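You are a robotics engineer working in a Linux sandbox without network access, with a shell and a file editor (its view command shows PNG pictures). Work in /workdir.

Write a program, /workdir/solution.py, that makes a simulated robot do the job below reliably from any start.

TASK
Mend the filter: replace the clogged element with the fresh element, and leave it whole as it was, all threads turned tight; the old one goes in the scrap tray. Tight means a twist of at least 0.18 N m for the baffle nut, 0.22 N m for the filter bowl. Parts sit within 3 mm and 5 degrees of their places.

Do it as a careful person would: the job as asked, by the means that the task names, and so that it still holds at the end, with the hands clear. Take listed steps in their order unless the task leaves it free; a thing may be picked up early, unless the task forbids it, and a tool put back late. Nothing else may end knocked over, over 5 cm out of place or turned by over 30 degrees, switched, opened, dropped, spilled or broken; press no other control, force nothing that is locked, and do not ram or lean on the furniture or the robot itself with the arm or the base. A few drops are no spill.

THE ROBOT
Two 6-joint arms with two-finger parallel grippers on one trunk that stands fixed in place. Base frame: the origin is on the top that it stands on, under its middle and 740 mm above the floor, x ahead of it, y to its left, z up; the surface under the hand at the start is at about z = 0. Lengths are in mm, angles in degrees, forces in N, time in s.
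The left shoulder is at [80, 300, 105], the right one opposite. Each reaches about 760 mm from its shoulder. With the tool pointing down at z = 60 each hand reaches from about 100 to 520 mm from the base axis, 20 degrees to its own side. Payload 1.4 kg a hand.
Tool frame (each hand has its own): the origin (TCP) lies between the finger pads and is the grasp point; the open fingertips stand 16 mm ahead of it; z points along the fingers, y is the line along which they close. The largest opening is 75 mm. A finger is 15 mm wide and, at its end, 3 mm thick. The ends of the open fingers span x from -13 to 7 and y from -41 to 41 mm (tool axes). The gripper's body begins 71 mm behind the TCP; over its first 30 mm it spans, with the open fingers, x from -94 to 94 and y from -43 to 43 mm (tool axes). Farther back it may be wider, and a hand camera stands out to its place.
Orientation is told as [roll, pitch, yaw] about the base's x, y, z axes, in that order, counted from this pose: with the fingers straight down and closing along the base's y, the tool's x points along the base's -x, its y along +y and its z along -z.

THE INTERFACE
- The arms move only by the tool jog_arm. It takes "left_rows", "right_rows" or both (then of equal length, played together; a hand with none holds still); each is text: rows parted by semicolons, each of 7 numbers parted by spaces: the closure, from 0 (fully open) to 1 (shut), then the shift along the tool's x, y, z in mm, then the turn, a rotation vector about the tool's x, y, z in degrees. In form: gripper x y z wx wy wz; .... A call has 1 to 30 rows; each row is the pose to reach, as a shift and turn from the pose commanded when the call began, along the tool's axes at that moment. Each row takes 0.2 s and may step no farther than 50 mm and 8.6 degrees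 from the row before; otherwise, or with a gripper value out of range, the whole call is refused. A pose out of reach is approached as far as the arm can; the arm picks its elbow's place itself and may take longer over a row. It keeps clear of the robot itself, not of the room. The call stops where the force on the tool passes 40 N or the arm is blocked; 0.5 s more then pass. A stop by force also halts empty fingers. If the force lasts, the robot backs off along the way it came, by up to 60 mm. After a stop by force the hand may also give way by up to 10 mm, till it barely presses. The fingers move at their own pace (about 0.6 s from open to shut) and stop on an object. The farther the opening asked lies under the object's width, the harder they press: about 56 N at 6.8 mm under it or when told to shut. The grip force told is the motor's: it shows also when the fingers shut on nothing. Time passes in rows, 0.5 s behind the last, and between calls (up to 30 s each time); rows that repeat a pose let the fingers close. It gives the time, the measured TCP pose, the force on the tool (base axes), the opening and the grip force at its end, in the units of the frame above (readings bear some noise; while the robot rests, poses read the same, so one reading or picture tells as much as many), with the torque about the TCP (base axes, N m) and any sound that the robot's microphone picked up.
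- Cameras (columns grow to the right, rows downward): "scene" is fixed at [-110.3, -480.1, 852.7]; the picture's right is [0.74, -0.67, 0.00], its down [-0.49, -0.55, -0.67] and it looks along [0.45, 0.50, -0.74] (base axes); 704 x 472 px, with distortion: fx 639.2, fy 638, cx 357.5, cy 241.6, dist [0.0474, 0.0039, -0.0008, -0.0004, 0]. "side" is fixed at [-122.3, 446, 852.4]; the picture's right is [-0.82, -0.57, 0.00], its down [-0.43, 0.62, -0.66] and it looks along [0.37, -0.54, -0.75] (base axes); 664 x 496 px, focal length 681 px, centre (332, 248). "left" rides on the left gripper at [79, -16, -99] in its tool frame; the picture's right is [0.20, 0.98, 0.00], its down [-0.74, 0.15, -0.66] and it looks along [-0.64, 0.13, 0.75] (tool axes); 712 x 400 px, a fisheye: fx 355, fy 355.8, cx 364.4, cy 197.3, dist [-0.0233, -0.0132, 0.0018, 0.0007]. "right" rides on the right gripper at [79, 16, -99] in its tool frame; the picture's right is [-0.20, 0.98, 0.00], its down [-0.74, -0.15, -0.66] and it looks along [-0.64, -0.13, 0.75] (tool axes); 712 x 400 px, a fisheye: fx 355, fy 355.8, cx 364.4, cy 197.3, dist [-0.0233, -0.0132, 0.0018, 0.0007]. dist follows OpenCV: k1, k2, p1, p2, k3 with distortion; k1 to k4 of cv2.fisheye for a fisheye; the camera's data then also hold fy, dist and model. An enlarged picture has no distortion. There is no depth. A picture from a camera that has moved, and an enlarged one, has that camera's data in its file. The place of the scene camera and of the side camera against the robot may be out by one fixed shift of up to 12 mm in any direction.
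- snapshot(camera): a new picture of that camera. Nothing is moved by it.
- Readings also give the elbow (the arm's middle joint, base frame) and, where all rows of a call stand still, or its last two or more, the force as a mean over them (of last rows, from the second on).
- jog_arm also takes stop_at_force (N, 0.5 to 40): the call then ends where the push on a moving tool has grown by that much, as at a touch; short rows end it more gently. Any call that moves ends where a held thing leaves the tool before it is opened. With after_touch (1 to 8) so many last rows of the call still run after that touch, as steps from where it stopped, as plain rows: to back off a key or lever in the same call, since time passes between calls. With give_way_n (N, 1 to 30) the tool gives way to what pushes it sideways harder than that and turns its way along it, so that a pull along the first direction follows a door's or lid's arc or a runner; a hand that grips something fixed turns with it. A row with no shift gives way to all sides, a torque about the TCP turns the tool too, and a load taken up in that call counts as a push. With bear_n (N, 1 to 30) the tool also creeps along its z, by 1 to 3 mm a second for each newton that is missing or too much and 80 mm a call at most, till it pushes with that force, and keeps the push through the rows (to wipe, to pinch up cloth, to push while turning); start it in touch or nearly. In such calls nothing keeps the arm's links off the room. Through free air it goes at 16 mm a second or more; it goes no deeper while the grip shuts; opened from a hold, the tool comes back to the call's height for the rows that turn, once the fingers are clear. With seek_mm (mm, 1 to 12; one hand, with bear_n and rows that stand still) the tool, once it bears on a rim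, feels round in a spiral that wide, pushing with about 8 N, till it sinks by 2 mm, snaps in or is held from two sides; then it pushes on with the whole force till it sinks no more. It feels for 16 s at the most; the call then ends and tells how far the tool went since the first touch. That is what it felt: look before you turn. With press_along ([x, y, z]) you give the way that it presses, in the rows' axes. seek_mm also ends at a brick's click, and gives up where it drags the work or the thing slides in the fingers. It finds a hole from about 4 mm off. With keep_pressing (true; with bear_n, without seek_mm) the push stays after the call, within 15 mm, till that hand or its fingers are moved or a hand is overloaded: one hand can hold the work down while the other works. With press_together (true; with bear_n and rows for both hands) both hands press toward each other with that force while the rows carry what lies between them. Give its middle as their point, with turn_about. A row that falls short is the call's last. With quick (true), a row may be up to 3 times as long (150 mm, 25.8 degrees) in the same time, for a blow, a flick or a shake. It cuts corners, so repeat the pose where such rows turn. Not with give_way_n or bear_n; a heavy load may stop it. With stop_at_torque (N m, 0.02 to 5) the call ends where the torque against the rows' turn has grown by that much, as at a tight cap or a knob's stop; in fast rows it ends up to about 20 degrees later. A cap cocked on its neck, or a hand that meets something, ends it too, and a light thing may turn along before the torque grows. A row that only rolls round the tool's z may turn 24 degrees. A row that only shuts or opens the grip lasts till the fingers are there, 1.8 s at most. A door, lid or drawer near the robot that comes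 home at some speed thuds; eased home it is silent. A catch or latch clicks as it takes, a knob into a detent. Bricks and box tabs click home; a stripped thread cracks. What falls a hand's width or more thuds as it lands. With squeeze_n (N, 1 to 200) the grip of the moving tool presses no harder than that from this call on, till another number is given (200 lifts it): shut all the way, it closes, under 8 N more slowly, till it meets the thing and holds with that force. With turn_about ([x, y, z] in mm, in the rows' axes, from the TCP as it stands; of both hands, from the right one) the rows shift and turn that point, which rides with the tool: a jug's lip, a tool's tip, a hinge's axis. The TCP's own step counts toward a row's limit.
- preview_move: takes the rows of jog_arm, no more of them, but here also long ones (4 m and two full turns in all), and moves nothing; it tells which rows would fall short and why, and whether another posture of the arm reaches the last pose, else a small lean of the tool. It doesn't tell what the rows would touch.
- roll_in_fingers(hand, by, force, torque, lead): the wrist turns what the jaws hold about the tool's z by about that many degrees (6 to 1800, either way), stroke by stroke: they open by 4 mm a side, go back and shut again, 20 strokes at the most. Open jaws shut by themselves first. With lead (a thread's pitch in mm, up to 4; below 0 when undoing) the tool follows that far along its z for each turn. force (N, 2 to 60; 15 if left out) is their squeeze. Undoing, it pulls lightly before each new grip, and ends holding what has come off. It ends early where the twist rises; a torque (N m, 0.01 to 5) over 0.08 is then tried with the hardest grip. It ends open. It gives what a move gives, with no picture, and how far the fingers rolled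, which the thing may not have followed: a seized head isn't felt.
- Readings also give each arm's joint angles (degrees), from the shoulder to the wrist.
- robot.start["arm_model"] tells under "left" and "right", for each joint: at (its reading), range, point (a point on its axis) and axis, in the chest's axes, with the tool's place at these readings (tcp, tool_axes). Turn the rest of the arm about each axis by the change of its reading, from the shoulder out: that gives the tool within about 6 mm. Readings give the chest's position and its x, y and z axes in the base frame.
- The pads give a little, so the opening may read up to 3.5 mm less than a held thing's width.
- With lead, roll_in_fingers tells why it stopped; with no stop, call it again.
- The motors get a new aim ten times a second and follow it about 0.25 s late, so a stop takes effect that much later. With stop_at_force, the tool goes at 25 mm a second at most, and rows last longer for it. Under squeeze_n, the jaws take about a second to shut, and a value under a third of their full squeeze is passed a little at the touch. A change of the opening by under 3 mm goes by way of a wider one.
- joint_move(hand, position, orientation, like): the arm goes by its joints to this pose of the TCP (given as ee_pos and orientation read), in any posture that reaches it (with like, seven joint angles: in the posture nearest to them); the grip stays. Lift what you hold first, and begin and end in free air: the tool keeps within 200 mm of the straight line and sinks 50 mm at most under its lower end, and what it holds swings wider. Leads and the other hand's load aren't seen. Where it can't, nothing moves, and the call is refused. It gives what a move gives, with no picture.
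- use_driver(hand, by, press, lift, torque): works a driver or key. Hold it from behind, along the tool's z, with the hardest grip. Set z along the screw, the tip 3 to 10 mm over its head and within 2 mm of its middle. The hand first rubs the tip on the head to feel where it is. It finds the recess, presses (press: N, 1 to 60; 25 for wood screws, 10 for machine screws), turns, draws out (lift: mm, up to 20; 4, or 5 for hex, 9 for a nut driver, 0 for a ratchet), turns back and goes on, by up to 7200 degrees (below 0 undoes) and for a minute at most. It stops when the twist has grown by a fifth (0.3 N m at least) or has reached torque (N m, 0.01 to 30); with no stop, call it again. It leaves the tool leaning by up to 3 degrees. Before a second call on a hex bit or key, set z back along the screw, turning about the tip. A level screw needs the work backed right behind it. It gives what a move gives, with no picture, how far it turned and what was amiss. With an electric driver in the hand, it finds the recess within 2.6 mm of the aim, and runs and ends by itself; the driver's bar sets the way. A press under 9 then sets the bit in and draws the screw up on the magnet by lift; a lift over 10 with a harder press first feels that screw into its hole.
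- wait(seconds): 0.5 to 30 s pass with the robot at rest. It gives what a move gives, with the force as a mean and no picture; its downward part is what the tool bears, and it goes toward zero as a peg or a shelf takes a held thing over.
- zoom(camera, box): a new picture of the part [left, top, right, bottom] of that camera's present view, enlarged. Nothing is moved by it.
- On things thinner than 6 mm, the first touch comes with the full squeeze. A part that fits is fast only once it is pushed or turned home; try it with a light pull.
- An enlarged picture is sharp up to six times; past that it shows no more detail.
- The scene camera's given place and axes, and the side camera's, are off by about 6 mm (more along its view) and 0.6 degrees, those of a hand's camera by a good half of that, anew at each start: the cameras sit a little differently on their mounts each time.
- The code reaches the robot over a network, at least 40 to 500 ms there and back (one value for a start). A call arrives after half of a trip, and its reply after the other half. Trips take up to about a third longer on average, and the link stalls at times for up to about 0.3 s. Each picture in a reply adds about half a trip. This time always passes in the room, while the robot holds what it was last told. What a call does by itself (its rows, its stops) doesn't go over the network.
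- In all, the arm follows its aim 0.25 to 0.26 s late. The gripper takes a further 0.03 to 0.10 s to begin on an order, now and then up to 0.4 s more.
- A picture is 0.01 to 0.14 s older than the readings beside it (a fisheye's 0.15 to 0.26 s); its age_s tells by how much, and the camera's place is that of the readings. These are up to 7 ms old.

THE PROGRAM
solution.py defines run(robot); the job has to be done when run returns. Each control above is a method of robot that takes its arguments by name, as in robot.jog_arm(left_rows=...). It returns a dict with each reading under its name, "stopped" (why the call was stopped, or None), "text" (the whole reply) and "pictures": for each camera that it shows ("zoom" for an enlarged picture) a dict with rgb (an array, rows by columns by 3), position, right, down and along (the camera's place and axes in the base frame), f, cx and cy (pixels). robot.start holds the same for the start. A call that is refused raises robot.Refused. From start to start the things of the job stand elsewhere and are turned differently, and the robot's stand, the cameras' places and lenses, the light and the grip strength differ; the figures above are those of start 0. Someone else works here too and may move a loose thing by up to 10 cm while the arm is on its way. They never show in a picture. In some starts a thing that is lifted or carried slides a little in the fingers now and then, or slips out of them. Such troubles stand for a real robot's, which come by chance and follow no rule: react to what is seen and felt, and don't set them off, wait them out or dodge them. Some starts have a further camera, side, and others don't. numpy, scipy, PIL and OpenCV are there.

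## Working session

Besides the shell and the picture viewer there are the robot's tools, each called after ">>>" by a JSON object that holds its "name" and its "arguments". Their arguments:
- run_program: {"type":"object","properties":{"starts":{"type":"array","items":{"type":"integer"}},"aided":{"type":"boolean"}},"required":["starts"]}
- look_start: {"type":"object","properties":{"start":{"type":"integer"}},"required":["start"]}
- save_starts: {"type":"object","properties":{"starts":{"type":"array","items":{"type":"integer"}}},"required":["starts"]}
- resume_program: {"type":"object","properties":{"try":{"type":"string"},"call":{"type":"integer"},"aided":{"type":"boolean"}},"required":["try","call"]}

Start 0 reads:
clock: 0.0
left_ee_pos: [397.6, 296.5, 113.3]
left_orientation: [-0.3, 1.2, 0.1]
left_ft_force: [-0.2, 0.2, 0.0]
left_moment: [-0.02, 0.01, 0.0]
left_gripper_width: 75.0
left_gripper_force: 0.1
left_joint angles: [0.4, 25.7, 0.0, 76.0, 79.6, 89.7, 0.5]
left_elbow: [196.1, 297.7, 343.8]
right_ee_pos: [397.6, -296.4, 120.4]
right_orientation: [0.4, 2.0, -0.1]
right_ft_force: [-0.2, 0.2, -0.2]
right_moment: [0.01, 0.01, 0.0]
right_gripper_width: 75.1
right_gripper_force: 0.2
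right_joint angles: [0.4, 26.6, 0.0, 73.1, 82.3, 89.6, 0.5]
right_elbow: [197.6, -297.8, 341.8]
chest position: [0.1, -0.1, 105.3]
chest axes: [[1.0, 0.0, 0.0], [0.0, 1.0, 0.0], [0.0, 0.0, 1.0]]
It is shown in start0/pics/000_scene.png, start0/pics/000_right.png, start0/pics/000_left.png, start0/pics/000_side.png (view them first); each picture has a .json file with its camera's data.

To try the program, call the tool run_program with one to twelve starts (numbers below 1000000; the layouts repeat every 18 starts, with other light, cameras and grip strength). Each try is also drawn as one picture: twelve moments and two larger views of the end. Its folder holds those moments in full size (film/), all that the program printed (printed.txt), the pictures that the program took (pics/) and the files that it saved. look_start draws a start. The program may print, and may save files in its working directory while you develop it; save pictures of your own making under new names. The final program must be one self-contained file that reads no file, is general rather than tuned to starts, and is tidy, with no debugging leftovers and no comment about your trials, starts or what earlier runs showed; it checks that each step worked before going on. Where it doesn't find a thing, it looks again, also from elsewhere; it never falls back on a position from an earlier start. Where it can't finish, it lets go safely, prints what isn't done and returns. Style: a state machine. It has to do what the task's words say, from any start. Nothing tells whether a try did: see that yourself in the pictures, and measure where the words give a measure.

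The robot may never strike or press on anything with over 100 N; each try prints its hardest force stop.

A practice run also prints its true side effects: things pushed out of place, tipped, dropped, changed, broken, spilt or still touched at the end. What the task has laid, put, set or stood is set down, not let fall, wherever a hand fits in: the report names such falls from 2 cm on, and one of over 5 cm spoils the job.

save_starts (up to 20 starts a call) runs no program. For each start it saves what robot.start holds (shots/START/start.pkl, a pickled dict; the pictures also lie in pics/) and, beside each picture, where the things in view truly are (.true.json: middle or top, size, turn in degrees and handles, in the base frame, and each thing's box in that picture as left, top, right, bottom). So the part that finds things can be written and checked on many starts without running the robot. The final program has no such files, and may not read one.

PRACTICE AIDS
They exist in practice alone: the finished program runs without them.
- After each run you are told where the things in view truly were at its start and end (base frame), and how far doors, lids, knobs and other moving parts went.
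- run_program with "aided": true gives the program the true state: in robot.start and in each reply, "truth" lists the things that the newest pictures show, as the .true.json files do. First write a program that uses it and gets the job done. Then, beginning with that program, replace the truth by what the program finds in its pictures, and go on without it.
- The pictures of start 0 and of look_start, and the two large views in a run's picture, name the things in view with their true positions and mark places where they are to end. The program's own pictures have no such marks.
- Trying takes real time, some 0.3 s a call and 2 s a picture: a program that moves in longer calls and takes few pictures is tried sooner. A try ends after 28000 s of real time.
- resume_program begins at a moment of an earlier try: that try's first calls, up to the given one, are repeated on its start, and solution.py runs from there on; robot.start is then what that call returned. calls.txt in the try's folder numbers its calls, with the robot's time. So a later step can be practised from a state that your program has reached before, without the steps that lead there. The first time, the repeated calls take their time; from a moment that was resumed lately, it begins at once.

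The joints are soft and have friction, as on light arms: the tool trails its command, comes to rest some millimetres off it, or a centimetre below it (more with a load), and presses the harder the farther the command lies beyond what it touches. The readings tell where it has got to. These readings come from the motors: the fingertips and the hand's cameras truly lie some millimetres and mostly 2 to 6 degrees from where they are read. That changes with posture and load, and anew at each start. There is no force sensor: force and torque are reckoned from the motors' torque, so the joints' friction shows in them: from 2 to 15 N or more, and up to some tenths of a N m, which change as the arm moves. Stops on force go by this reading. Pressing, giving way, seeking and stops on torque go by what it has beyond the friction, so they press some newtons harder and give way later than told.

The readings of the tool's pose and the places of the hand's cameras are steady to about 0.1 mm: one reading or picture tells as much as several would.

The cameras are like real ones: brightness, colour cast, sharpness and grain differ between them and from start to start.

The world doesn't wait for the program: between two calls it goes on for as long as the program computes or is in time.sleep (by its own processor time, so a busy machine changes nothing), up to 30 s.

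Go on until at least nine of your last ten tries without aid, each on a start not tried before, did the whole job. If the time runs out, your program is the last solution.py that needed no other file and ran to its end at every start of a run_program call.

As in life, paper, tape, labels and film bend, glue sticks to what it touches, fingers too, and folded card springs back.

```bash
cd /workdir; ls -laR . | head -60; for f in start0/pics/*.json; do echo $f; cat $f; echo; done; nproc; free -g; python3 -c "import numpy, scipy, cv2, PIL; print(numpy.__version__, scipy.__version__, cv2.__version__, PIL.__version__)"; python3 --version
```

```text
.:
total 16
drwxr-xr-x  4 agent agent 4096 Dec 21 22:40 .
drwxr-xr-x 22 root  root  4096 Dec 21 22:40 ..
drwxr-xr-x  2 agent agent 4096 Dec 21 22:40 pics
drwxr-xr-x  3 agent agent 4096 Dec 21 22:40 start0

./pics:
total 8
drwxr-xr-x 2 agent agent 4096 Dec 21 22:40 .
drwxr-xr-x 4 agent agent 4096 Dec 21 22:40 ..

./start0:
total 12
drwxr-xr-x 3 agent agent 4096 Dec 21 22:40 .
drwxr-xr-x 4 agent agent 4096 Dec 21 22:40 ..
drwxr-xr-x 2 agent agent 4096 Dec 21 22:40 pics

./start0/pics:
total 1468
drwxr-xr-x 2 agent agent   4096 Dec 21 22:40 .
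drwxr-xr-x 3 agent agent   4096 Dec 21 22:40 ..
-rw-r--r-- 1 agent agent    269 Jan  1  1970 000_left.json
-rw-r--r-- 1 agent agent 305379 Jan  1  1970 000_left.png
-rw-r--r-- 1 agent agent    275 Jan  1  1970 000_right.json
-rw-r--r-- 1 agent agent 315557 Jan  1  1970 000_right.png
-rw-r--r-- 1 agent agent    276 Jan  1  1970 000_scene.json
-rw-r--r-- 1 agent agent 413702 Jan  1  1970 000_scene.png
-rw-r--r-- 1 agent agent    196 Jan  1  1970 000_side.json
-rw-r--r-- 1 agent agent 432241 Jan  1  1970 000_side.png
start0/pics/000_left.json
{"position": [320.1, 280.0, 215.5], "right": [-0.2056, 0.9786, -0.0], "down": [0.7514, 0.1579, 0.6406], "along": [0.627, 0.1317, -0.7678], "f": 355.0, "cx": 364.4, "cy": 197.3, "fy": 355.8, "dist": [-0.0233, -0.0132, 0.0018, 0.0007], "model": "fisheye", "age_s": 0.172}
start0/pics/000_right.json
{"position": [322.2, -282.3, 222.5], "right": [0.2043, 0.9789, -0.0005], "down": [0.7601, -0.1584, 0.6301], "along": [0.6168, -0.1291, -0.7765], "f": 355.0, "cx": 364.4, "cy": 197.3, "fy": 355.8, "dist": [-0.0233, -0.0132, 0.0018, 0.0007], "model": "fisheye", "age_s": 0.171}
start0/pics/000_scene.json
{"position": [-110.3, -480.1, 852.7], "right": [0.7439, -0.6682, 0.0], "down": [-0.4936, -0.5495, -0.6742], "along": [0.4505, 0.5015, -0.7386], "f": 639.2, "cx": 357.5, "cy": 241.6, "fy": 638.0, "dist": [0.0474, 0.0039, -0.0008, -0.0004, 0], "model": "radial", "age_s": 0.087}
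start0/pics/000_side.json
{"position": [-122.3, 446.0, 852.4], "right": [-0.8236, -0.5671, 0.0], "down": [-0.4264, 0.6193, -0.6593], "along": [0.3739, -0.543, -0.7519], "f": 681.4, "cx": 332.0, "cy": 248.0, "age_s": 0.058}
2
               total        used        free      shared  buff/cache   available
Mem:               3           0           3           0           0           3
Swap:              0           0           0
2.3.5 1.16.1 4.12.0 12.3.0
Python 3.13.15
```

View /workdir/start0/pics/000_scene.png

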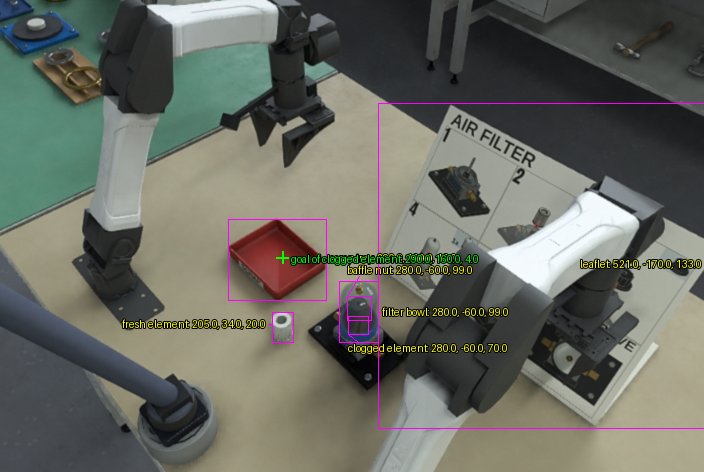

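View /workdir/start0/pics/000_side.png

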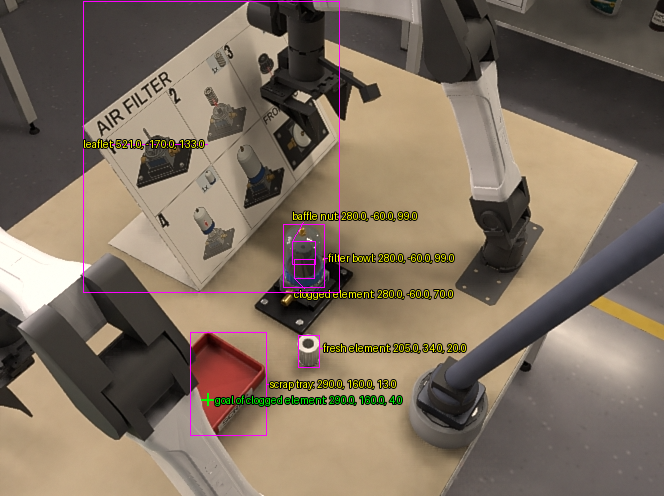

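View /workdir/start0/pics/000_left.png

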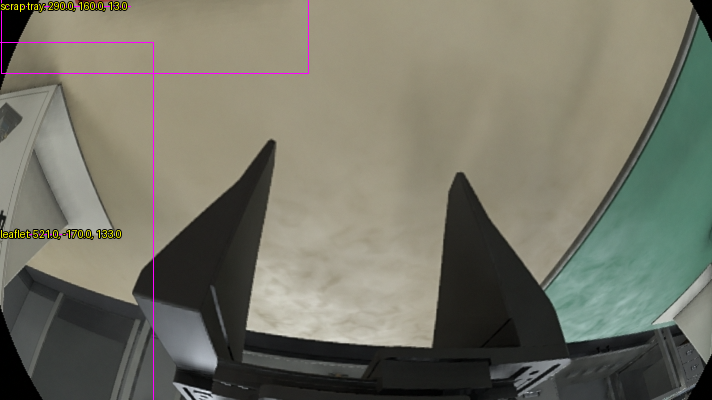

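View /workdir/start0/pics/000_right.png

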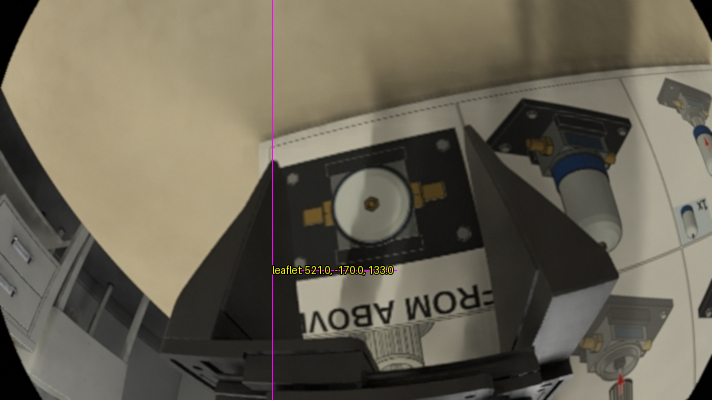

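>>> {"name": "save_starts", "arguments": {"starts": [0,1,2,3,4,5,6,7,8,9,10,11,12,13,14,15,16,17]}}

```text
shots/0: start.pkl, pics/000_scene.true.json, pics/000_right.true.json, pics/000_left.true.json, pics/000_side.true.json
shots/1: start.pkl, pics/000_scene.true.json, pics/000_right.true.json, pics/000_left.true.json, pics/000_side.true.json
shots/2: start.pkl, pics/000_scene.true.json, pics/000_right.true.json, pics/000_left.true.json, pics/000_side.true.json
shots/3: start.pkl, pics/000_scene.true.json, pics/000_right.true.json, pics/000_left.true.json, pics/000_side.true.json
shots/4: start.pkl, pics/000_scene.true.json, pics/000_right.true.json, pics/000_left.true.json, pics/000_side.true.json
shots/5: start.pkl, pics/000_scene.true.json, pics/000_right.true.json, pics/000_left.true.json, pics/000_side.true.json
shots/6: start.pkl, pics/000_scene.true.json, pics/000_right.true.json, pics/000_left.true.json, pics/000_side.true.json
shots/7: start.pkl, pics/000_scene.true.json, pics/000_right.true.json, pics/000_left.true.json, pics/000_side.true.json
shots/8: start.pkl, pics/000_scene.true.json, pics/000_right.true.json, pics/000_left.true.json, pics/000_side.true.json
shots/9: start.pkl, pics/000_scene.true.json, pics/000_right.true.json, pics/000_left.true.json, pics/000_side.true.json
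shots/10: start.pkl, pics/000_scene.true.json, pics/000_right.true.json, pics/000_left.true.json, pics/000_side.true.json
shots/11: start.pkl, pics/000_scene.true.json, pics/000_right.true.json, pics/000_left.true.json, pics/000_side.true.json
shots/12: start.pkl, pics/000_scene.true.json, pics/000_right.true.json, pics/000_left.true.json, pics/000_side.true.json
shots/13: start.pkl, pics/000_scene.true.json, pics/000_right.true.json, pics/000_left.true.json, pics/000_side.true.json
shots/14: start.pkl, pics/000_scene.true.json, pics/000_right.true.json, pics/000_left.true.json, pics/000_side.true.json
shots/15: start.pkl, pics/000_scene.true.json, pics/000_right.true.json, pics/000_left.true.json, pics/000_side.true.json
shots/16: start.pkl, pics/000_scene.true.json, pics/000_right.true.json, pics/000_left.true.json, pics/000_side.true.json
shots/17: start.pkl, pics/000_scene.true.json, pics/000_right.true.json, pics/000_left.true.json, pics/000_side.true.json
```

```bash
cd /workdir; ls -R shots/0; cat shots/0/pics/000_scene.true.json; echo; python3 -c "
import pickle
d=pickle.load(open('shots/0/start.pkl','rb'))
for k,v in d.items():
    if k=='pictures':
        for c,p in v.items():
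            print(c,{a:(b if a!='rgb' else b.shape) for a,b in p.items()})
    else: print(k,repr(v))
"
```

```text
shots/0:
pics
start.pkl

shots/0/pics:
000_left.json
000_left.png
000_left.true.json
000_right.json
000_right.png
000_right.true.json
000_scene.json
000_scene.png
000_scene.true.json
000_side.json
000_side.png
000_side.true.json
{"time_s": 0.0, "things": [{"name": "fresh element", "centre": [205.0, 34.0, 20.0], "size": [30.0, 30.0, 40.0], "yaw": 14.0, "tilt": 0, "foot_top_z": [0.0, 40.0], "box": [272, 312, 293, 342]}, {"name": "baffle nut", "centre": [280.0, -60.0, 99.0], "size": [34.0, 34.0, 18.0], "yaw": -90.0, "tilt": 0, "foot_top_z": [90.0, 108.0], "box": [347, 296, 371, 320]}, {"name": "filter bowl", "centre": [280.0, -60.0, 99.0], "size": [59.0, 59.0, 97.0], "yaw": -90.0, "tilt": 0, "foot_top_z": [50.0, 147.0], "box": [339, 281, 378, 342]}, {"name": "clogged element", "centre": [280.0, -60.0, 70.0], "size": [30.0, 30.0, 40.0], "yaw": -90.0, "tilt": 0, "foot_top_z": [50.0, 90.0], "box": [348, 316, 368, 334]}, {"name": "scrap tray", "top": [290.0, 160.0, 4.0], "size": [126.0, 96.0], "yaw": -90.0}, {"name": "leaflet", "centre": [521.0, -170.0, 133.0], "size": [420.0, 193.0, 265.0], "yaw": -87.0, "tilt": 0, "foot_top_z": [0.0, 265.0], "box": [378, 103, 721, 428]}, {"name": "scrap tray", "centre": [290.0, 160.0, 13.0], "size": [140.0, 110.0, 25.0], "yaw": -90.0, "tilt": 0, "foot_top_z": [0.0, 25.0], "box": [228, 219, 326, 300]}]}
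stopped None
text 'clock: 0.0\nleft_ee_pos: [397.6, 296.5, 113.3]\nleft_orientation: [-0.3, 1.2, 0.1]\nleft_ft_force: [-0.2, 0.2, 0.0]\nleft_moment: [-0.02, 0.01, 0.0]\nleft_gripper_width: 75.0\nleft_gripper_force: 0.1\nleft_joint angles: [0.4, 25.7, 0.0, 76.0, 79.6, 89.7, 0.5]\nleft_elbow: [196.1, 297.7, 343.8]\nright_ee_pos: [397.6, -296.4, 120.4]\nright_orientation: [0.4, 2.0, -0.1]\nright_ft_force: [-0.2, 0.2, -0.2]\nright_moment: [0.01, 0.01, 0.0]\nright_gripper_width: 75.1\nright_gripper_force: 0.2\nright_joint angles: [0.4, 26.6, 0.0, 73.1, 82.3, 89.6, 0.5]\nright_elbow: [197.6, -297.8, 341.8]\nchest position: [0.1, -0.1, 105.3]\nchest axes: [[1.0, 0.0, 0.0], [0.0, 1.0, 0.0], [0.0, 0.0, 1.0]]'
clock 0.0
left_ee_pos [397.6, 296.5, 113.3]
left_orientation [-0.3, 1.2, 0.1]
left_ft_force [-0.2, 0.2, 0.0]
left_moment [-0.02, 0.01, 0.0]
left_gripper_width 75.0
left_gripper_force 0.1
left_joint angles [0.4, 25.7, 0.0, 76.0, 79.6, 89.7, 0.5]
left_elbow [196.1, 297.7, 343.8]
right_ee_pos [397.6, -296.4, 120.4]
right_orientation [0.4, 2.0, -0.1]
right_ft_force [-0.2, 0.2, -0.2]
right_moment [0.01, 0.01, 0.0]
right_gripper_width 75.1
right_gripper_force 0.2
right_joint angles [0.4, 26.6, 0.0, 73.1, 82.3, 89.6, 0.5]
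right_elbow [197.6, -297.8, 341.8]
chest position [0.1, -0.1, 105.3]
chest axes [[1.0, 0.0, 0.0], [0.0, 1.0, 0.0], [0.0, 0.0, 1.0]]
scene {'position': array([-110.3, -480.1,  852.7]), 'right': array([ 0.7439, -0.6682,  0.    ]), 'down': array([-0.4936, -0.5495, -0.6742]), 'along': array([ 0.4505,  0.5015, -0.7386]), 'f': 639.2, 'cx': 357.5, 'cy': 241.6, 'fy': 638.0, 'dist': array([ 0.0474,  0.0039, -0.0008, -0.0004,  0.    ]), 'model': 'radial', 'age_s': 0.087, 'rgb': (472, 704, 3)}
right {'position': array([ 322.2, -282.3,  222.5]), 'right': array([ 2.043e-01,  9.789e-01, -5.000e-04]), 'down': array([ 0.7601, -0.1584,  0.6301]), 'along': array([ 0.6168, -0.1291, -0.7765]), 'f': 355.0, 'cx': 364.4, 'cy': 197.3, 'fy': 355.8, 'dist': array([-0.0233, -0.0132,  0.0018,  0.0007]), 'model': 'fisheye', 'age_s': 0.171, 'rgb': (400, 712, 3)}
left {'position': array([320.1, 280. , 215.5]), 'right': array([-0.2056,  0.9786, -0.    ]), 'down': array([0.7514, 0.1579, 0.6406]), 'along': array([ 0.627 ,  0.1317, -0.7678]), 'f': 355.0, 'cx': 364.4, 'cy': 197.3, 'fy': 355.8, 'dist': array([-0.0233, -0.0132,  0.0018,  0.0007]), 'model': 'fisheye', 'age_s': 0.172, 'rgb': (400, 712, 3)}
side {'position': array([-122.3,  446. ,  852.4]), 'right': array([-0.8236, -0.5671,  0.    ]), 'down': array([-0.4264,  0.6193, -0.6593]), 'along': array([ 0.3739, -0.543 , -0.7519]), 'f': 681.4, 'cx': 332.0, 'cy': 248.0, 'age_s': 0.058, 'rgb': (496, 664, 3)}
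arm_model {'left': {'at': [0.4, 25.67, 0.0, 75.95, 79.57, 89.72, 0.53], 'range': [[-148.0, 173.0], [-88.0, 118.0], [0.0, 0.0], [2.0, 175.0], [-88.0, 88.0], [2.0, 178.0], [-118.0, 118.0]], 'point': [[60.0, 300.0, -40.9], [80.0, 299.8, 0.0], [80.0, 299.8, 0.0], [194.3, 299.0, 238.0], [446.4, 297.3, 247.4], [484.4, 297.1, 172.6], [444.1, 297.2, 138.1]], 'axis': [[0.0, 0.0, -1.0], [0.0069, 1.0, 0.0], [0.0, 0.0, 0.0], [0.0069, 1.0, 0.0], [0.0069, 1.0, 0.0], [0.9998, -0.0069, -0.0207], [0.0207, 0.0048, 0.9998]], 'slides': [False, False, False, False, False, False, False], 'tcp': [397.4, 296.4, 8.1], 'tool_axes': [[-0.9998, -0.0023, 0.0207], [-0.0024, 1.0, -0.0047], [-0.0207, -0.0048, -0.9998]]}, 'right': {'at': [0.37, 26.6, 0.0, 73.1, 82.26, 89.61, 0.48], 'range': [[-148.0, 173.0], [-88.0, 118.0], [0.0, 0.0], [2.0, 175.0], [-88.0, 88.0], [2.0, 178.0], [-118.0, 118.0]], 'point': [[60.0, -300.0, -40.9], [80.0, -299.8, 0.0], [80.0, -299.8, 0.0], [198.2, -299.1, 236.1], [449.8, -297.5, 253.9], [486.8, -297.3, 178.6], [446.1, -297.3, 144.7]], 'axis': [[0.0, 0.0, 1.0], [-0.0064, 1.0, 0.0], [0.0, 0.0, 0.0], [-0.0064, 1.0, 0.0], [-0.0064, 1.0, 0.0], [-0.9994, -0.0064, 0.0342], [-0.0343, 0.0066, -0.9994]], 'slides': [False, False, False, False, False, False, False], 'tcp': [397.6, -296.3, 15.3], 'tool_axes': [[-0.9994, 0.0021, 0.0343], [0.0023, 1.0, 0.0065], [-0.0343, 0.0066, -0.9994]]}}
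```

```bash
cd /workdir; python3 -c "
import pickle,json
for s in range(18):
    d=pickle.load(open(f'shots/{s}/start.pkl','rb'))
    t=json.load(open(f'shots/{s}/pics/000_scene.true.json'))
    print(s, [k for k in d if k in('scene','side','left','right','pictures')], d['left_ee_pos'], d['right_ee_pos'], d['scene']['position'], d.get('side',{}).get('position'), d['chest position'])
    for th in t['things']:
        print('    ',th['name'],th.get('centre',th.get('top')),th['size'],th['yaw'],th.get('foot_top_z'))
"
python3 -c "
from PIL import Image
for cam in ['scene','side']:
  for part in range(2):
    W=Image.new('RGB',(704*3,496*3))
    for i in range(9):
        s=part*9+i
        try: W.paste(Image.open(f'/workdir/shots/{s}/pics/000_{cam}.png'),((i%3)*704,(i//3)*496))
        except Exception as e: print(e)
    W.save(f'/workdir/pics/m_{cam}{part}.png')
"
```

```text
Traceback (most recent call last):
  File "<string>", line 6, in <module>
    print(s, [k for k in d if k in('scene','side','left','right','pictures')], d['left_ee_pos'], d['right_ee_pos'], d['scene']['position'], d.get('side',{}).get('position'), d['chest position'])
                                                                                                                    ~^^^^^^^^^
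KeyError: 'scene'
```

```bash
cd /workdir; python3 -c "
import pickle,json
for s in range(18):
    d=pickle.load(open(f'shots/{s}/start.pkl','rb'))
    t=json.load(open(f'shots/{s}/pics/000_scene.true.json'))
    p=d['pictures']
    print(s, list(p), d['left_ee_pos'], d['right_ee_pos'], p['scene']['position'], p.get('side',{}).get('position'), d['chest position'])
    for th in t['things']:
        print('    ',th['name'],th.get('centre',th.get('top')),th['size'],th['yaw'],th.get('foot_top_z'))
"
```

```text
0 ['scene', 'right', 'left', 'side'] [397.6, 296.5, 113.3] [397.6, -296.4, 120.4] [-110.3 -480.1  852.7] [-122.3  446.   852.4] [0.1, -0.1, 105.3]
     fresh element [205.0, 34.0, 20.0] [30.0, 30.0, 40.0] 14.0 [0.0, 40.0]
     baffle nut [280.0, -60.0, 99.0] [34.0, 34.0, 18.0] -90.0 [90.0, 108.0]
     filter bowl [280.0, -60.0, 99.0] [59.0, 59.0, 97.0] -90.0 [50.0, 147.0]
     clogged element [280.0, -60.0, 70.0] [30.0, 30.0, 40.0] -90.0 [50.0, 90.0]
     scrap tray [290.0, 160.0, 4.0] [126.0, 96.0] -90.0 None
     leaflet [521.0, -170.0, 133.0] [420.0, 193.0, 265.0] -87.0 [0.0, 265.0]
     scrap tray [290.0, 160.0, 13.0] [140.0, 110.0, 25.0] -90.0 [0.0, 25.0]
1 ['scene', 'right', 'left', 'side'] [395.3, 296.4, 117.8] [395.7, -296.5, 124.5] [-141.7  460.2  778. ] [-512.8  868.2 1286.1] [-0.2, 0.0, 105.1]
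     fresh element [399.0, -196.0, 20.0] [30.0, 30.0, 40.0] -103.0 [0.0, 40.0]
     baffle nut [280.0, -110.0, 99.0] [34.0, 34.0, 18.0] -90.0 [90.0, 108.0]
     filter bowl [280.0, -110.0, 99.0] [59.0, 59.0, 97.0] -90.0 [50.0, 147.0]
     clogged element [280.0, -110.0, 70.0] [30.0, 30.0, 40.0] -90.0 [50.0, 90.0]
     scrap tray [290.0, 110.0, 4.0] [126.0, 96.0] -90.0 None
     scrap tray [290.0, 110.0, 13.0] [140.0, 110.0, 25.0] -90.0 [0.0, 25.0]
     leaflet [621.0, -136.0, 133.0] [420.0, 193.0, 265.0] -86.0 [0.0, 265.0]
2 ['scene', 'right', 'left', 'side'] [400.2, 299.7, 110.3] [398.9, -296.4, 119.0] [-402.8  489.6  700. ] [-252.8 -921.3  900.9] [0.1, -0.0, 105.1]
     fresh element [59.0, -68.0, 20.0] [30.0, 30.0, 40.0] 98.0 [0.0, 40.0]
     baffle nut [180.0, -10.0, 99.0] [34.0, 34.0, 18.0] -90.0 [90.0, 108.0]
     filter bowl [180.0, -10.0, 99.0] [59.0, 59.0, 97.0] -90.0 [50.0, 147.0]
     clogged element [180.0, -10.0, 70.0] [30.0, 30.0, 40.0] -90.0 [50.0, 90.0]
     scrap tray [190.0, 210.0, 4.0] [126.0, 96.0] -90.0 None
     scrap tray [190.0, 210.0, 13.0] [140.0, 110.0, 25.0] -90.0 [0.0, 25.0]
     leaflet [391.0, 44.0, 133.0] [420.0, 193.0, 265.0] -85.0 [0.0, 265.0]
3 ['scene', 'right', 'left', 'side'] [394.6, 296.7, 114.4] [397.0, -296.2, 120.7] [-166.1 -393.7  829.5] [ 571.6 -342.7  823. ] [-0.1, 0.0, 105.2]
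     fresh element [197.0, -160.0, 20.0] [30.0, 30.0, 40.0] -177.0 [0.0, 40.0]
     baffle nut [280.0, -10.0, 99.0] [34.0, 34.0, 18.0] -90.0 [90.0, 108.0]
     filter bowl [280.0, -10.0, 99.0] [59.0, 59.0, 97.0] -90.0 [50.0, 147.0]
     clogged element [280.0, -10.0, 70.0] [30.0, 30.0, 40.0] -90.0 [50.0, 90.0]
     scrap tray [290.0, 210.0, 4.0] [126.0, 96.0] -90.0 None
     scrap tray [290.0, 210.0, 13.0] [140.0, 110.0, 25.0] -90.0 [0.0, 25.0]
     leaflet [478.0, 9.0, 133.0] [420.0, 193.0, 265.0] -91.0 [0.0, 265.0]
4 ['scene', 'right', 'left', 'side'] [395.6, 296.8, 113.2] [389.1, -220.1, 119.4] [ 63.7 527.1 798.3] [657.5 334.7 798.7] [-0.0, -0.0, 105.0]
     fresh element [274.0, -221.0, 20.0] [30.0, 30.0, 40.0] 144.0 [0.0, 40.0]
     baffle nut [230.0, -110.0, 99.0] [34.0, 34.0, 18.0] -90.0 [90.0, 108.0]
     filter bowl [230.0, -110.0, 99.0] [59.0, 59.0, 97.0] -90.0 [50.0, 147.0]
     clogged element [230.0, -110.0, 70.0] [30.0, 30.0, 40.0] -90.0 [50.0, 90.0]
     scrap tray [240.0, 110.0, 4.0] [126.0, 96.0] -90.0 None
     leaflet [510.0, -205.0, 133.0] [420.0, 193.0, 265.0] -104.0 [0.0, 265.0]
     scrap tray [240.0, 110.0, 13.0] [140.0, 110.0, 25.0] -90.0 [0.0, 25.0]
5 ['scene', 'right', 'left', 'side'] [400.2, 296.2, 102.0] [398.5, -296.4, 118.6] [ 15.2 619.7 734.5] [-591.3  925.  1208.3] [-0.0, 0.0, 105.1]
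     fresh element [169.0, -119.0, 20.0] [30.0, 30.0, 40.0] -60.0 [0.0, 40.0]
     baffle nut [280.0, -10.0, 99.0] [34.0, 34.0, 18.0] -90.0 [90.0, 108.0]
     filter bowl [280.0, -10.0, 99.0] [59.0, 59.0, 97.0] -90.0 [50.0, 147.0]
     clogged element [280.0, -10.0, 70.0] [30.0, 30.0, 40.0] -90.0 [50.0, 90.0]
     scrap tray [290.0, 210.0, 4.0] [126.0, 96.0] -90.0 None
     scrap tray [290.0, 210.0, 13.0] [140.0, 110.0, 25.0] -90.0 [0.0, 25.0]
     leaflet [627.0, -60.0, 133.0] [420.0, 193.0, 265.0] -85.0 [0.0, 265.0]
6 ['scene', 'right', 'left', 'side'] [398.9, 296.5, 112.4] [398.1, -296.2, 118.9] [-44.6 325.5 829. ] [ 622.3 -370.1  779.7] [-0.1, 0.1, 104.9]
     fresh element [366.0, -116.0, 20.0] [30.0, 30.0, 40.0] 38.0 [0.0, 40.0]
     baffle nut [280.0, -10.0, 99.0] [34.0, 34.0, 18.0] -90.0 [90.0, 108.0]
     filter bowl [280.0, -10.0, 99.0] [59.0, 59.0, 97.0] -90.0 [50.0, 147.0]
     clogged element [280.0, -10.0, 70.0] [30.0, 30.0, 40.0] -90.0 [50.0, 90.0]
     scrap tray [290.0, 210.0, 4.0] [126.0, 96.0] -90.0 None
     scrap tray [290.0, 210.0, 13.0] [140.0, 110.0, 25.0] -90.0 [0.0, 25.0]
     leaflet [583.0, -7.0, 133.0] [420.0, 193.0, 265.0] -82.0 [0.0, 265.0]
7 ['scene', 'right', 'left', 'side'] [398.8, 296.3, 112.9] [398.5, -297.1, 119.6] [-164.2  507.5  725.1] [-522.   982.2 1182.4] [0.1, 0.1, 105.0]
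     fresh element [398.0, -97.0, 20.0] [30.0, 30.0, 40.0] -66.0 [0.0, 40.0]
     baffle nut [280.0, -110.0, 99.0] [34.0, 34.0, 18.0] -90.0 [90.0, 108.0]
     filter bowl [280.0, -110.0, 99.0] [59.0, 59.0, 97.0] -90.0 [50.0, 147.0]
     clogged element [280.0, -110.0, 70.0] [30.0, 30.0, 40.0] -90.0 [50.0, 90.0]
     scrap tray [290.0, 110.0, 4.0] [126.0, 96.0] -90.0 None
     leaflet [554.0, -220.0, 133.0] [420.0, 193.0, 265.0] -91.0 [0.0, 265.0]
     scrap tray [290.0, 110.0, 13.0] [140.0, 110.0, 25.0] -90.0 [0.0, 25.0]
8 ['scene', 'right', 'left', 'side'] [305.7, 296.5, 129.9] [397.1, -297.4, 125.5] [1001.6 -292.3  976.9] [  31.7 -530.6  737.5] [0.0, -0.3, 104.8]
     fresh element [224.0, -116.0, 20.0] [30.0, 30.0, 40.0] 2.0 [0.0, 40.0]
     baffle nut [280.0, -10.0, 99.0] [34.0, 34.0, 18.0] -90.0 [90.0, 108.0]
     filter bowl [280.0, -10.0, 99.0] [59.0, 59.0, 97.0] -90.0 [50.0, 147.0]
     clogged element [280.0, -10.0, 70.0] [30.0, 30.0, 40.0] -90.0 [50.0, 90.0]
     scrap tray [290.0, 210.0, 4.0] [126.0, 96.0] -90.0 None
     scrap tray [290.0, 210.0, 13.0] [140.0, 110.0, 25.0] -90.0 [0.0, 25.0]
     leaflet [529.0, 96.0, 133.0] [420.0, 193.0, 265.0] -72.0 [0.0, 265.0]
9 ['scene', 'right', 'left', 'side'] [392.7, 296.2, 118.6] [388.0, -219.9, 124.2] [-213.3  572.9 1090.2] [ 865.1  222.4 1090.2] [-0.2, 0.0, 104.8]
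     fresh element [265.0, -134.0, 20.0] [30.0, 30.0, 40.0] -141.0 [0.0, 40.0]
     baffle nut [280.0, -10.0, 99.0] [34.0, 34.0, 18.0] -90.0 [90.0, 108.0]
     filter bowl [280.0, -10.0, 99.0] [59.0, 59.0, 97.0] -90.0 [50.0, 147.0]
     clogged element [280.0, -10.0, 70.0] [30.0, 30.0, 40.0] -90.0 [50.0, 90.0]
     scrap tray [290.0, 210.0, 4.0] [126.0, 96.0] -90.0 None
     scrap tray [290.0, 210.0, 13.0] [140.0, 110.0, 25.0] -90.0 [0.0, 25.0]
     leaflet [500.0, -35.0, 133.0] [420.0, 193.0, 265.0] -89.0 [0.0, 265.0]
10 ['scene', 'right', 'left', 'side'] [395.7, 296.8, 118.1] [399.3, -296.3, 118.8] [-122.4 -466.8  816.4] [ -656.5 -1351.   1543.2] [0.2, -0.1, 105.0]
     fresh element [174.0, -126.0, 20.0] [30.0, 30.0, 40.0] -112.0 [0.0, 40.0]
     baffle nut [230.0, -10.0, 99.0] [34.0, 34.0, 18.0] -90.0 [90.0, 108.0]
     filter bowl [230.0, -10.0, 99.0] [59.0, 59.0, 97.0] -90.0 [50.0, 147.0]
     clogged element [230.0, -10.0, 70.0] [30.0, 30.0, 40.0] -90.0 [50.0, 90.0]
     scrap tray [240.0, 210.0, 4.0] [126.0, 96.0] -90.0 None
     scrap tray [240.0, 210.0, 13.0] [140.0, 110.0, 25.0] -90.0 [0.0, 25.0]
     leaflet [470.0, 7.0, 133.0] [420.0, 193.0, 265.0] -86.0 [0.0, 265.0]
11 ['scene', 'right', 'left', 'side'] [396.7, 295.9, 117.8] [308.1, -296.7, 124.4] [-363.4  487.9  635.6] [-551.   667.6 1451.3] [0.1, 0.0, 105.1]
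     fresh element [146.0, -235.0, 20.0] [30.0, 30.0, 40.0] -163.0 [0.0, 40.0]
     baffle nut [180.0, -60.0, 99.0] [34.0, 34.0, 18.0] -90.0 [90.0, 108.0]
     filter bowl [180.0, -60.0, 99.0] [59.0, 59.0, 97.0] -90.0 [50.0, 147.0]
     clogged element [180.0, -60.0, 70.0] [30.0, 30.0, 40.0] -90.0 [50.0, 90.0]
     scrap tray [190.0, 160.0, 4.0] [126.0, 96.0] -90.0 None
     leaflet [455.0, -118.0, 133.0] [420.0, 193.0, 265.0] -85.0 [0.0, 265.0]
     scrap tray [190.0, 160.0, 13.0] [140.0, 110.0, 25.0] -90.0 [0.0, 25.0]
12 ['scene', 'right', 'left', 'side'] [394.1, 296.7, 113.4] [398.7, -296.5, 118.8] [-403.8  544.3 1091.6] [709.8  31.  827.9] [-0.0, -0.0, 105.0]
     fresh element [168.0, -110.0, 20.0] [30.0, 30.0, 40.0] 66.0 [0.0, 40.0]
     baffle nut [230.0, 40.0, 99.0] [34.0, 34.0, 18.0] -90.0 [90.0, 108.0]
     filter bowl [230.0, 40.0, 99.0] [59.0, 59.0, 97.0] -90.0 [50.0, 147.0]
     clogged element [230.0, 40.0, 70.0] [30.0, 30.0, 40.0] -90.0 [50.0, 90.0]
     scrap tray [240.0, 260.0, 4.0] [126.0, 96.0] -90.0 None
     scrap tray [240.0, 260.0, 13.0] [140.0, 110.0, 25.0] -90.0 [0.0, 25.0]
     leaflet [492.0, -83.0, 133.0] [420.0, 193.0, 265.0] -84.0 [0.0, 265.0]
13 ['scene', 'right', 'left', 'side'] [393.7, 295.8, 112.6] [398.8, -296.6, 118.8] [-211.2  405.2  871.4] [790.5 218.1 871.1] [0.2, -0.1, 105.0]
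     fresh element [163.0, -80.0, 20.0] [30.0, 30.0, 40.0] 19.0 [0.0, 40.0]
     baffle nut [280.0, -110.0, 99.0] [34.0, 34.0, 18.0] -90.0 [90.0, 108.0]
     filter bowl [280.0, -110.0, 99.0] [59.0, 59.0, 97.0] -90.0 [50.0, 147.0]
     clogged element [280.0, -110.0, 70.0] [30.0, 30.0, 40.0] -90.0 [50.0, 90.0]
     scrap tray [290.0, 110.0, 4.0] [126.0, 96.0] -90.0 None
     scrap tray [290.0, 110.0, 13.0] [140.0, 110.0, 25.0] -90.0 [0.0, 25.0]
     leaflet [626.0, -180.0, 133.0] [420.0, 193.0, 265.0] -84.0 [0.0, 265.0]
14 ['scene', 'right', 'left', 'side'] [397.7, 296.0, 104.6] [399.3, -296.4, 117.1] [-458.5 -936.6 1236.7] [-212.   741.5  970.8] [-0.1, -0.1, 104.9]
     fresh element [355.0, 11.0, 20.0] [30.0, 30.0, 40.0] -61.0 [0.0, 40.0]
     baffle nut [280.0, -60.0, 99.0] [34.0, 34.0, 18.0] -90.0 [90.0, 108.0]
     filter bowl [280.0, -60.0, 99.0] [59.0, 59.0, 97.0] -90.0 [50.0, 147.0]
     clogged element [280.0, -60.0, 70.0] [30.0, 30.0, 40.0] -90.0 [50.0, 90.0]
     scrap tray [290.0, 160.0, 4.0] [126.0, 96.0] -90.0 None
     scrap tray [290.0, 160.0, 13.0] [140.0, 110.0, 25.0] -90.0 [0.0, 25.0]
     leaflet [536.0, -121.0, 133.0] [420.0, 193.0, 265.0] -90.0 [0.0, 265.0]
15 ['scene', 'right', 'left', 'side'] [396.0, 296.5, 115.4] [387.7, -220.6, 122.1] [-71.  449.3 841.5] [-141.3 -439.1  841.4] [0.1, 0.1, 105.0]
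     fresh element [224.0, -187.0, 20.0] [30.0, 30.0, 40.0] -71.0 [0.0, 40.0]
     baffle nut [230.0, -60.0, 99.0] [34.0, 34.0, 18.0] -90.0 [90.0, 108.0]
     filter bowl [230.0, -60.0, 99.0] [59.0, 59.0, 97.0] -90.0 [50.0, 147.0]
     clogged element [230.0, -60.0, 70.0] [30.0, 30.0, 40.0] -90.0 [50.0, 90.0]
     scrap tray [240.0, 160.0, 4.0] [126.0, 96.0] -90.0 None
     leaflet [490.0, -196.0, 133.0] [420.0, 193.0, 265.0] -95.0 [0.0, 265.0]
     scrap tray [240.0, 160.0, 13.0] [140.0, 110.0, 25.0] -90.0 [0.0, 25.0]
16 ['scene', 'right', 'left', 'side'] [398.2, 296.8, 110.0] [398.3, -296.3, 116.4] [-357.8 -527.7  949.2] [735.4 364.  715.2] [0.1, -0.3, 104.9]
     fresh element [397.0, -87.0, 20.0] [30.0, 30.0, 40.0] -129.0 [0.0, 40.0]
     baffle nut [280.0, -110.0, 99.0] [34.0, 34.0, 18.0] -90.0 [90.0, 108.0]
     filter bowl [280.0, -110.0, 99.0] [59.0, 59.0, 97.0] -90.0 [50.0, 147.0]
     clogged element [280.0, -110.0, 70.0] [30.0, 30.0, 40.0] -90.0 [50.0, 90.0]
     scrap tray [290.0, 110.0, 4.0] [126.0, 96.0] -90.0 None
     scrap tray [290.0, 110.0, 13.0] [140.0, 110.0, 25.0] -90.0 [0.0, 25.0]
     leaflet [591.0, -10.0, 133.0] [420.0, 193.0, 265.0] -107.0 [0.0, 265.0]
17 ['scene', 'right', 'left', 'side'] [399.0, 295.9, 112.6] [398.3, -296.2, 119.6] [-237.6  793.3  970.5] [766.3 310.1 743.9] [-0.1, -0.0, 105.0]
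     fresh element [137.0, -254.0, 20.0] [30.0, 30.0, 40.0] -75.0 [0.0, 40.0]
     baffle nut [280.0, -60.0, 99.0] [34.0, 34.0, 18.0] -90.0 [90.0, 108.0]
     filter bowl [280.0, -60.0, 99.0] [59.0, 59.0, 97.0] -90.0 [50.0, 147.0]
     clogged element [280.0, -60.0, 70.0] [30.0, 30.0, 40.0] -90.0 [50.0, 90.0]
     scrap tray [290.0, 160.0, 4.0] [126.0, 96.0] -90.0 None
     scrap tray [290.0, 160.0, 13.0] [140.0, 110.0, 25.0] -90.0 [0.0, 25.0]
     leaflet [606.0, -99.0, 133.0] [420.0, 193.0, 265.0] -96.0 [0.0, 265.0]
```

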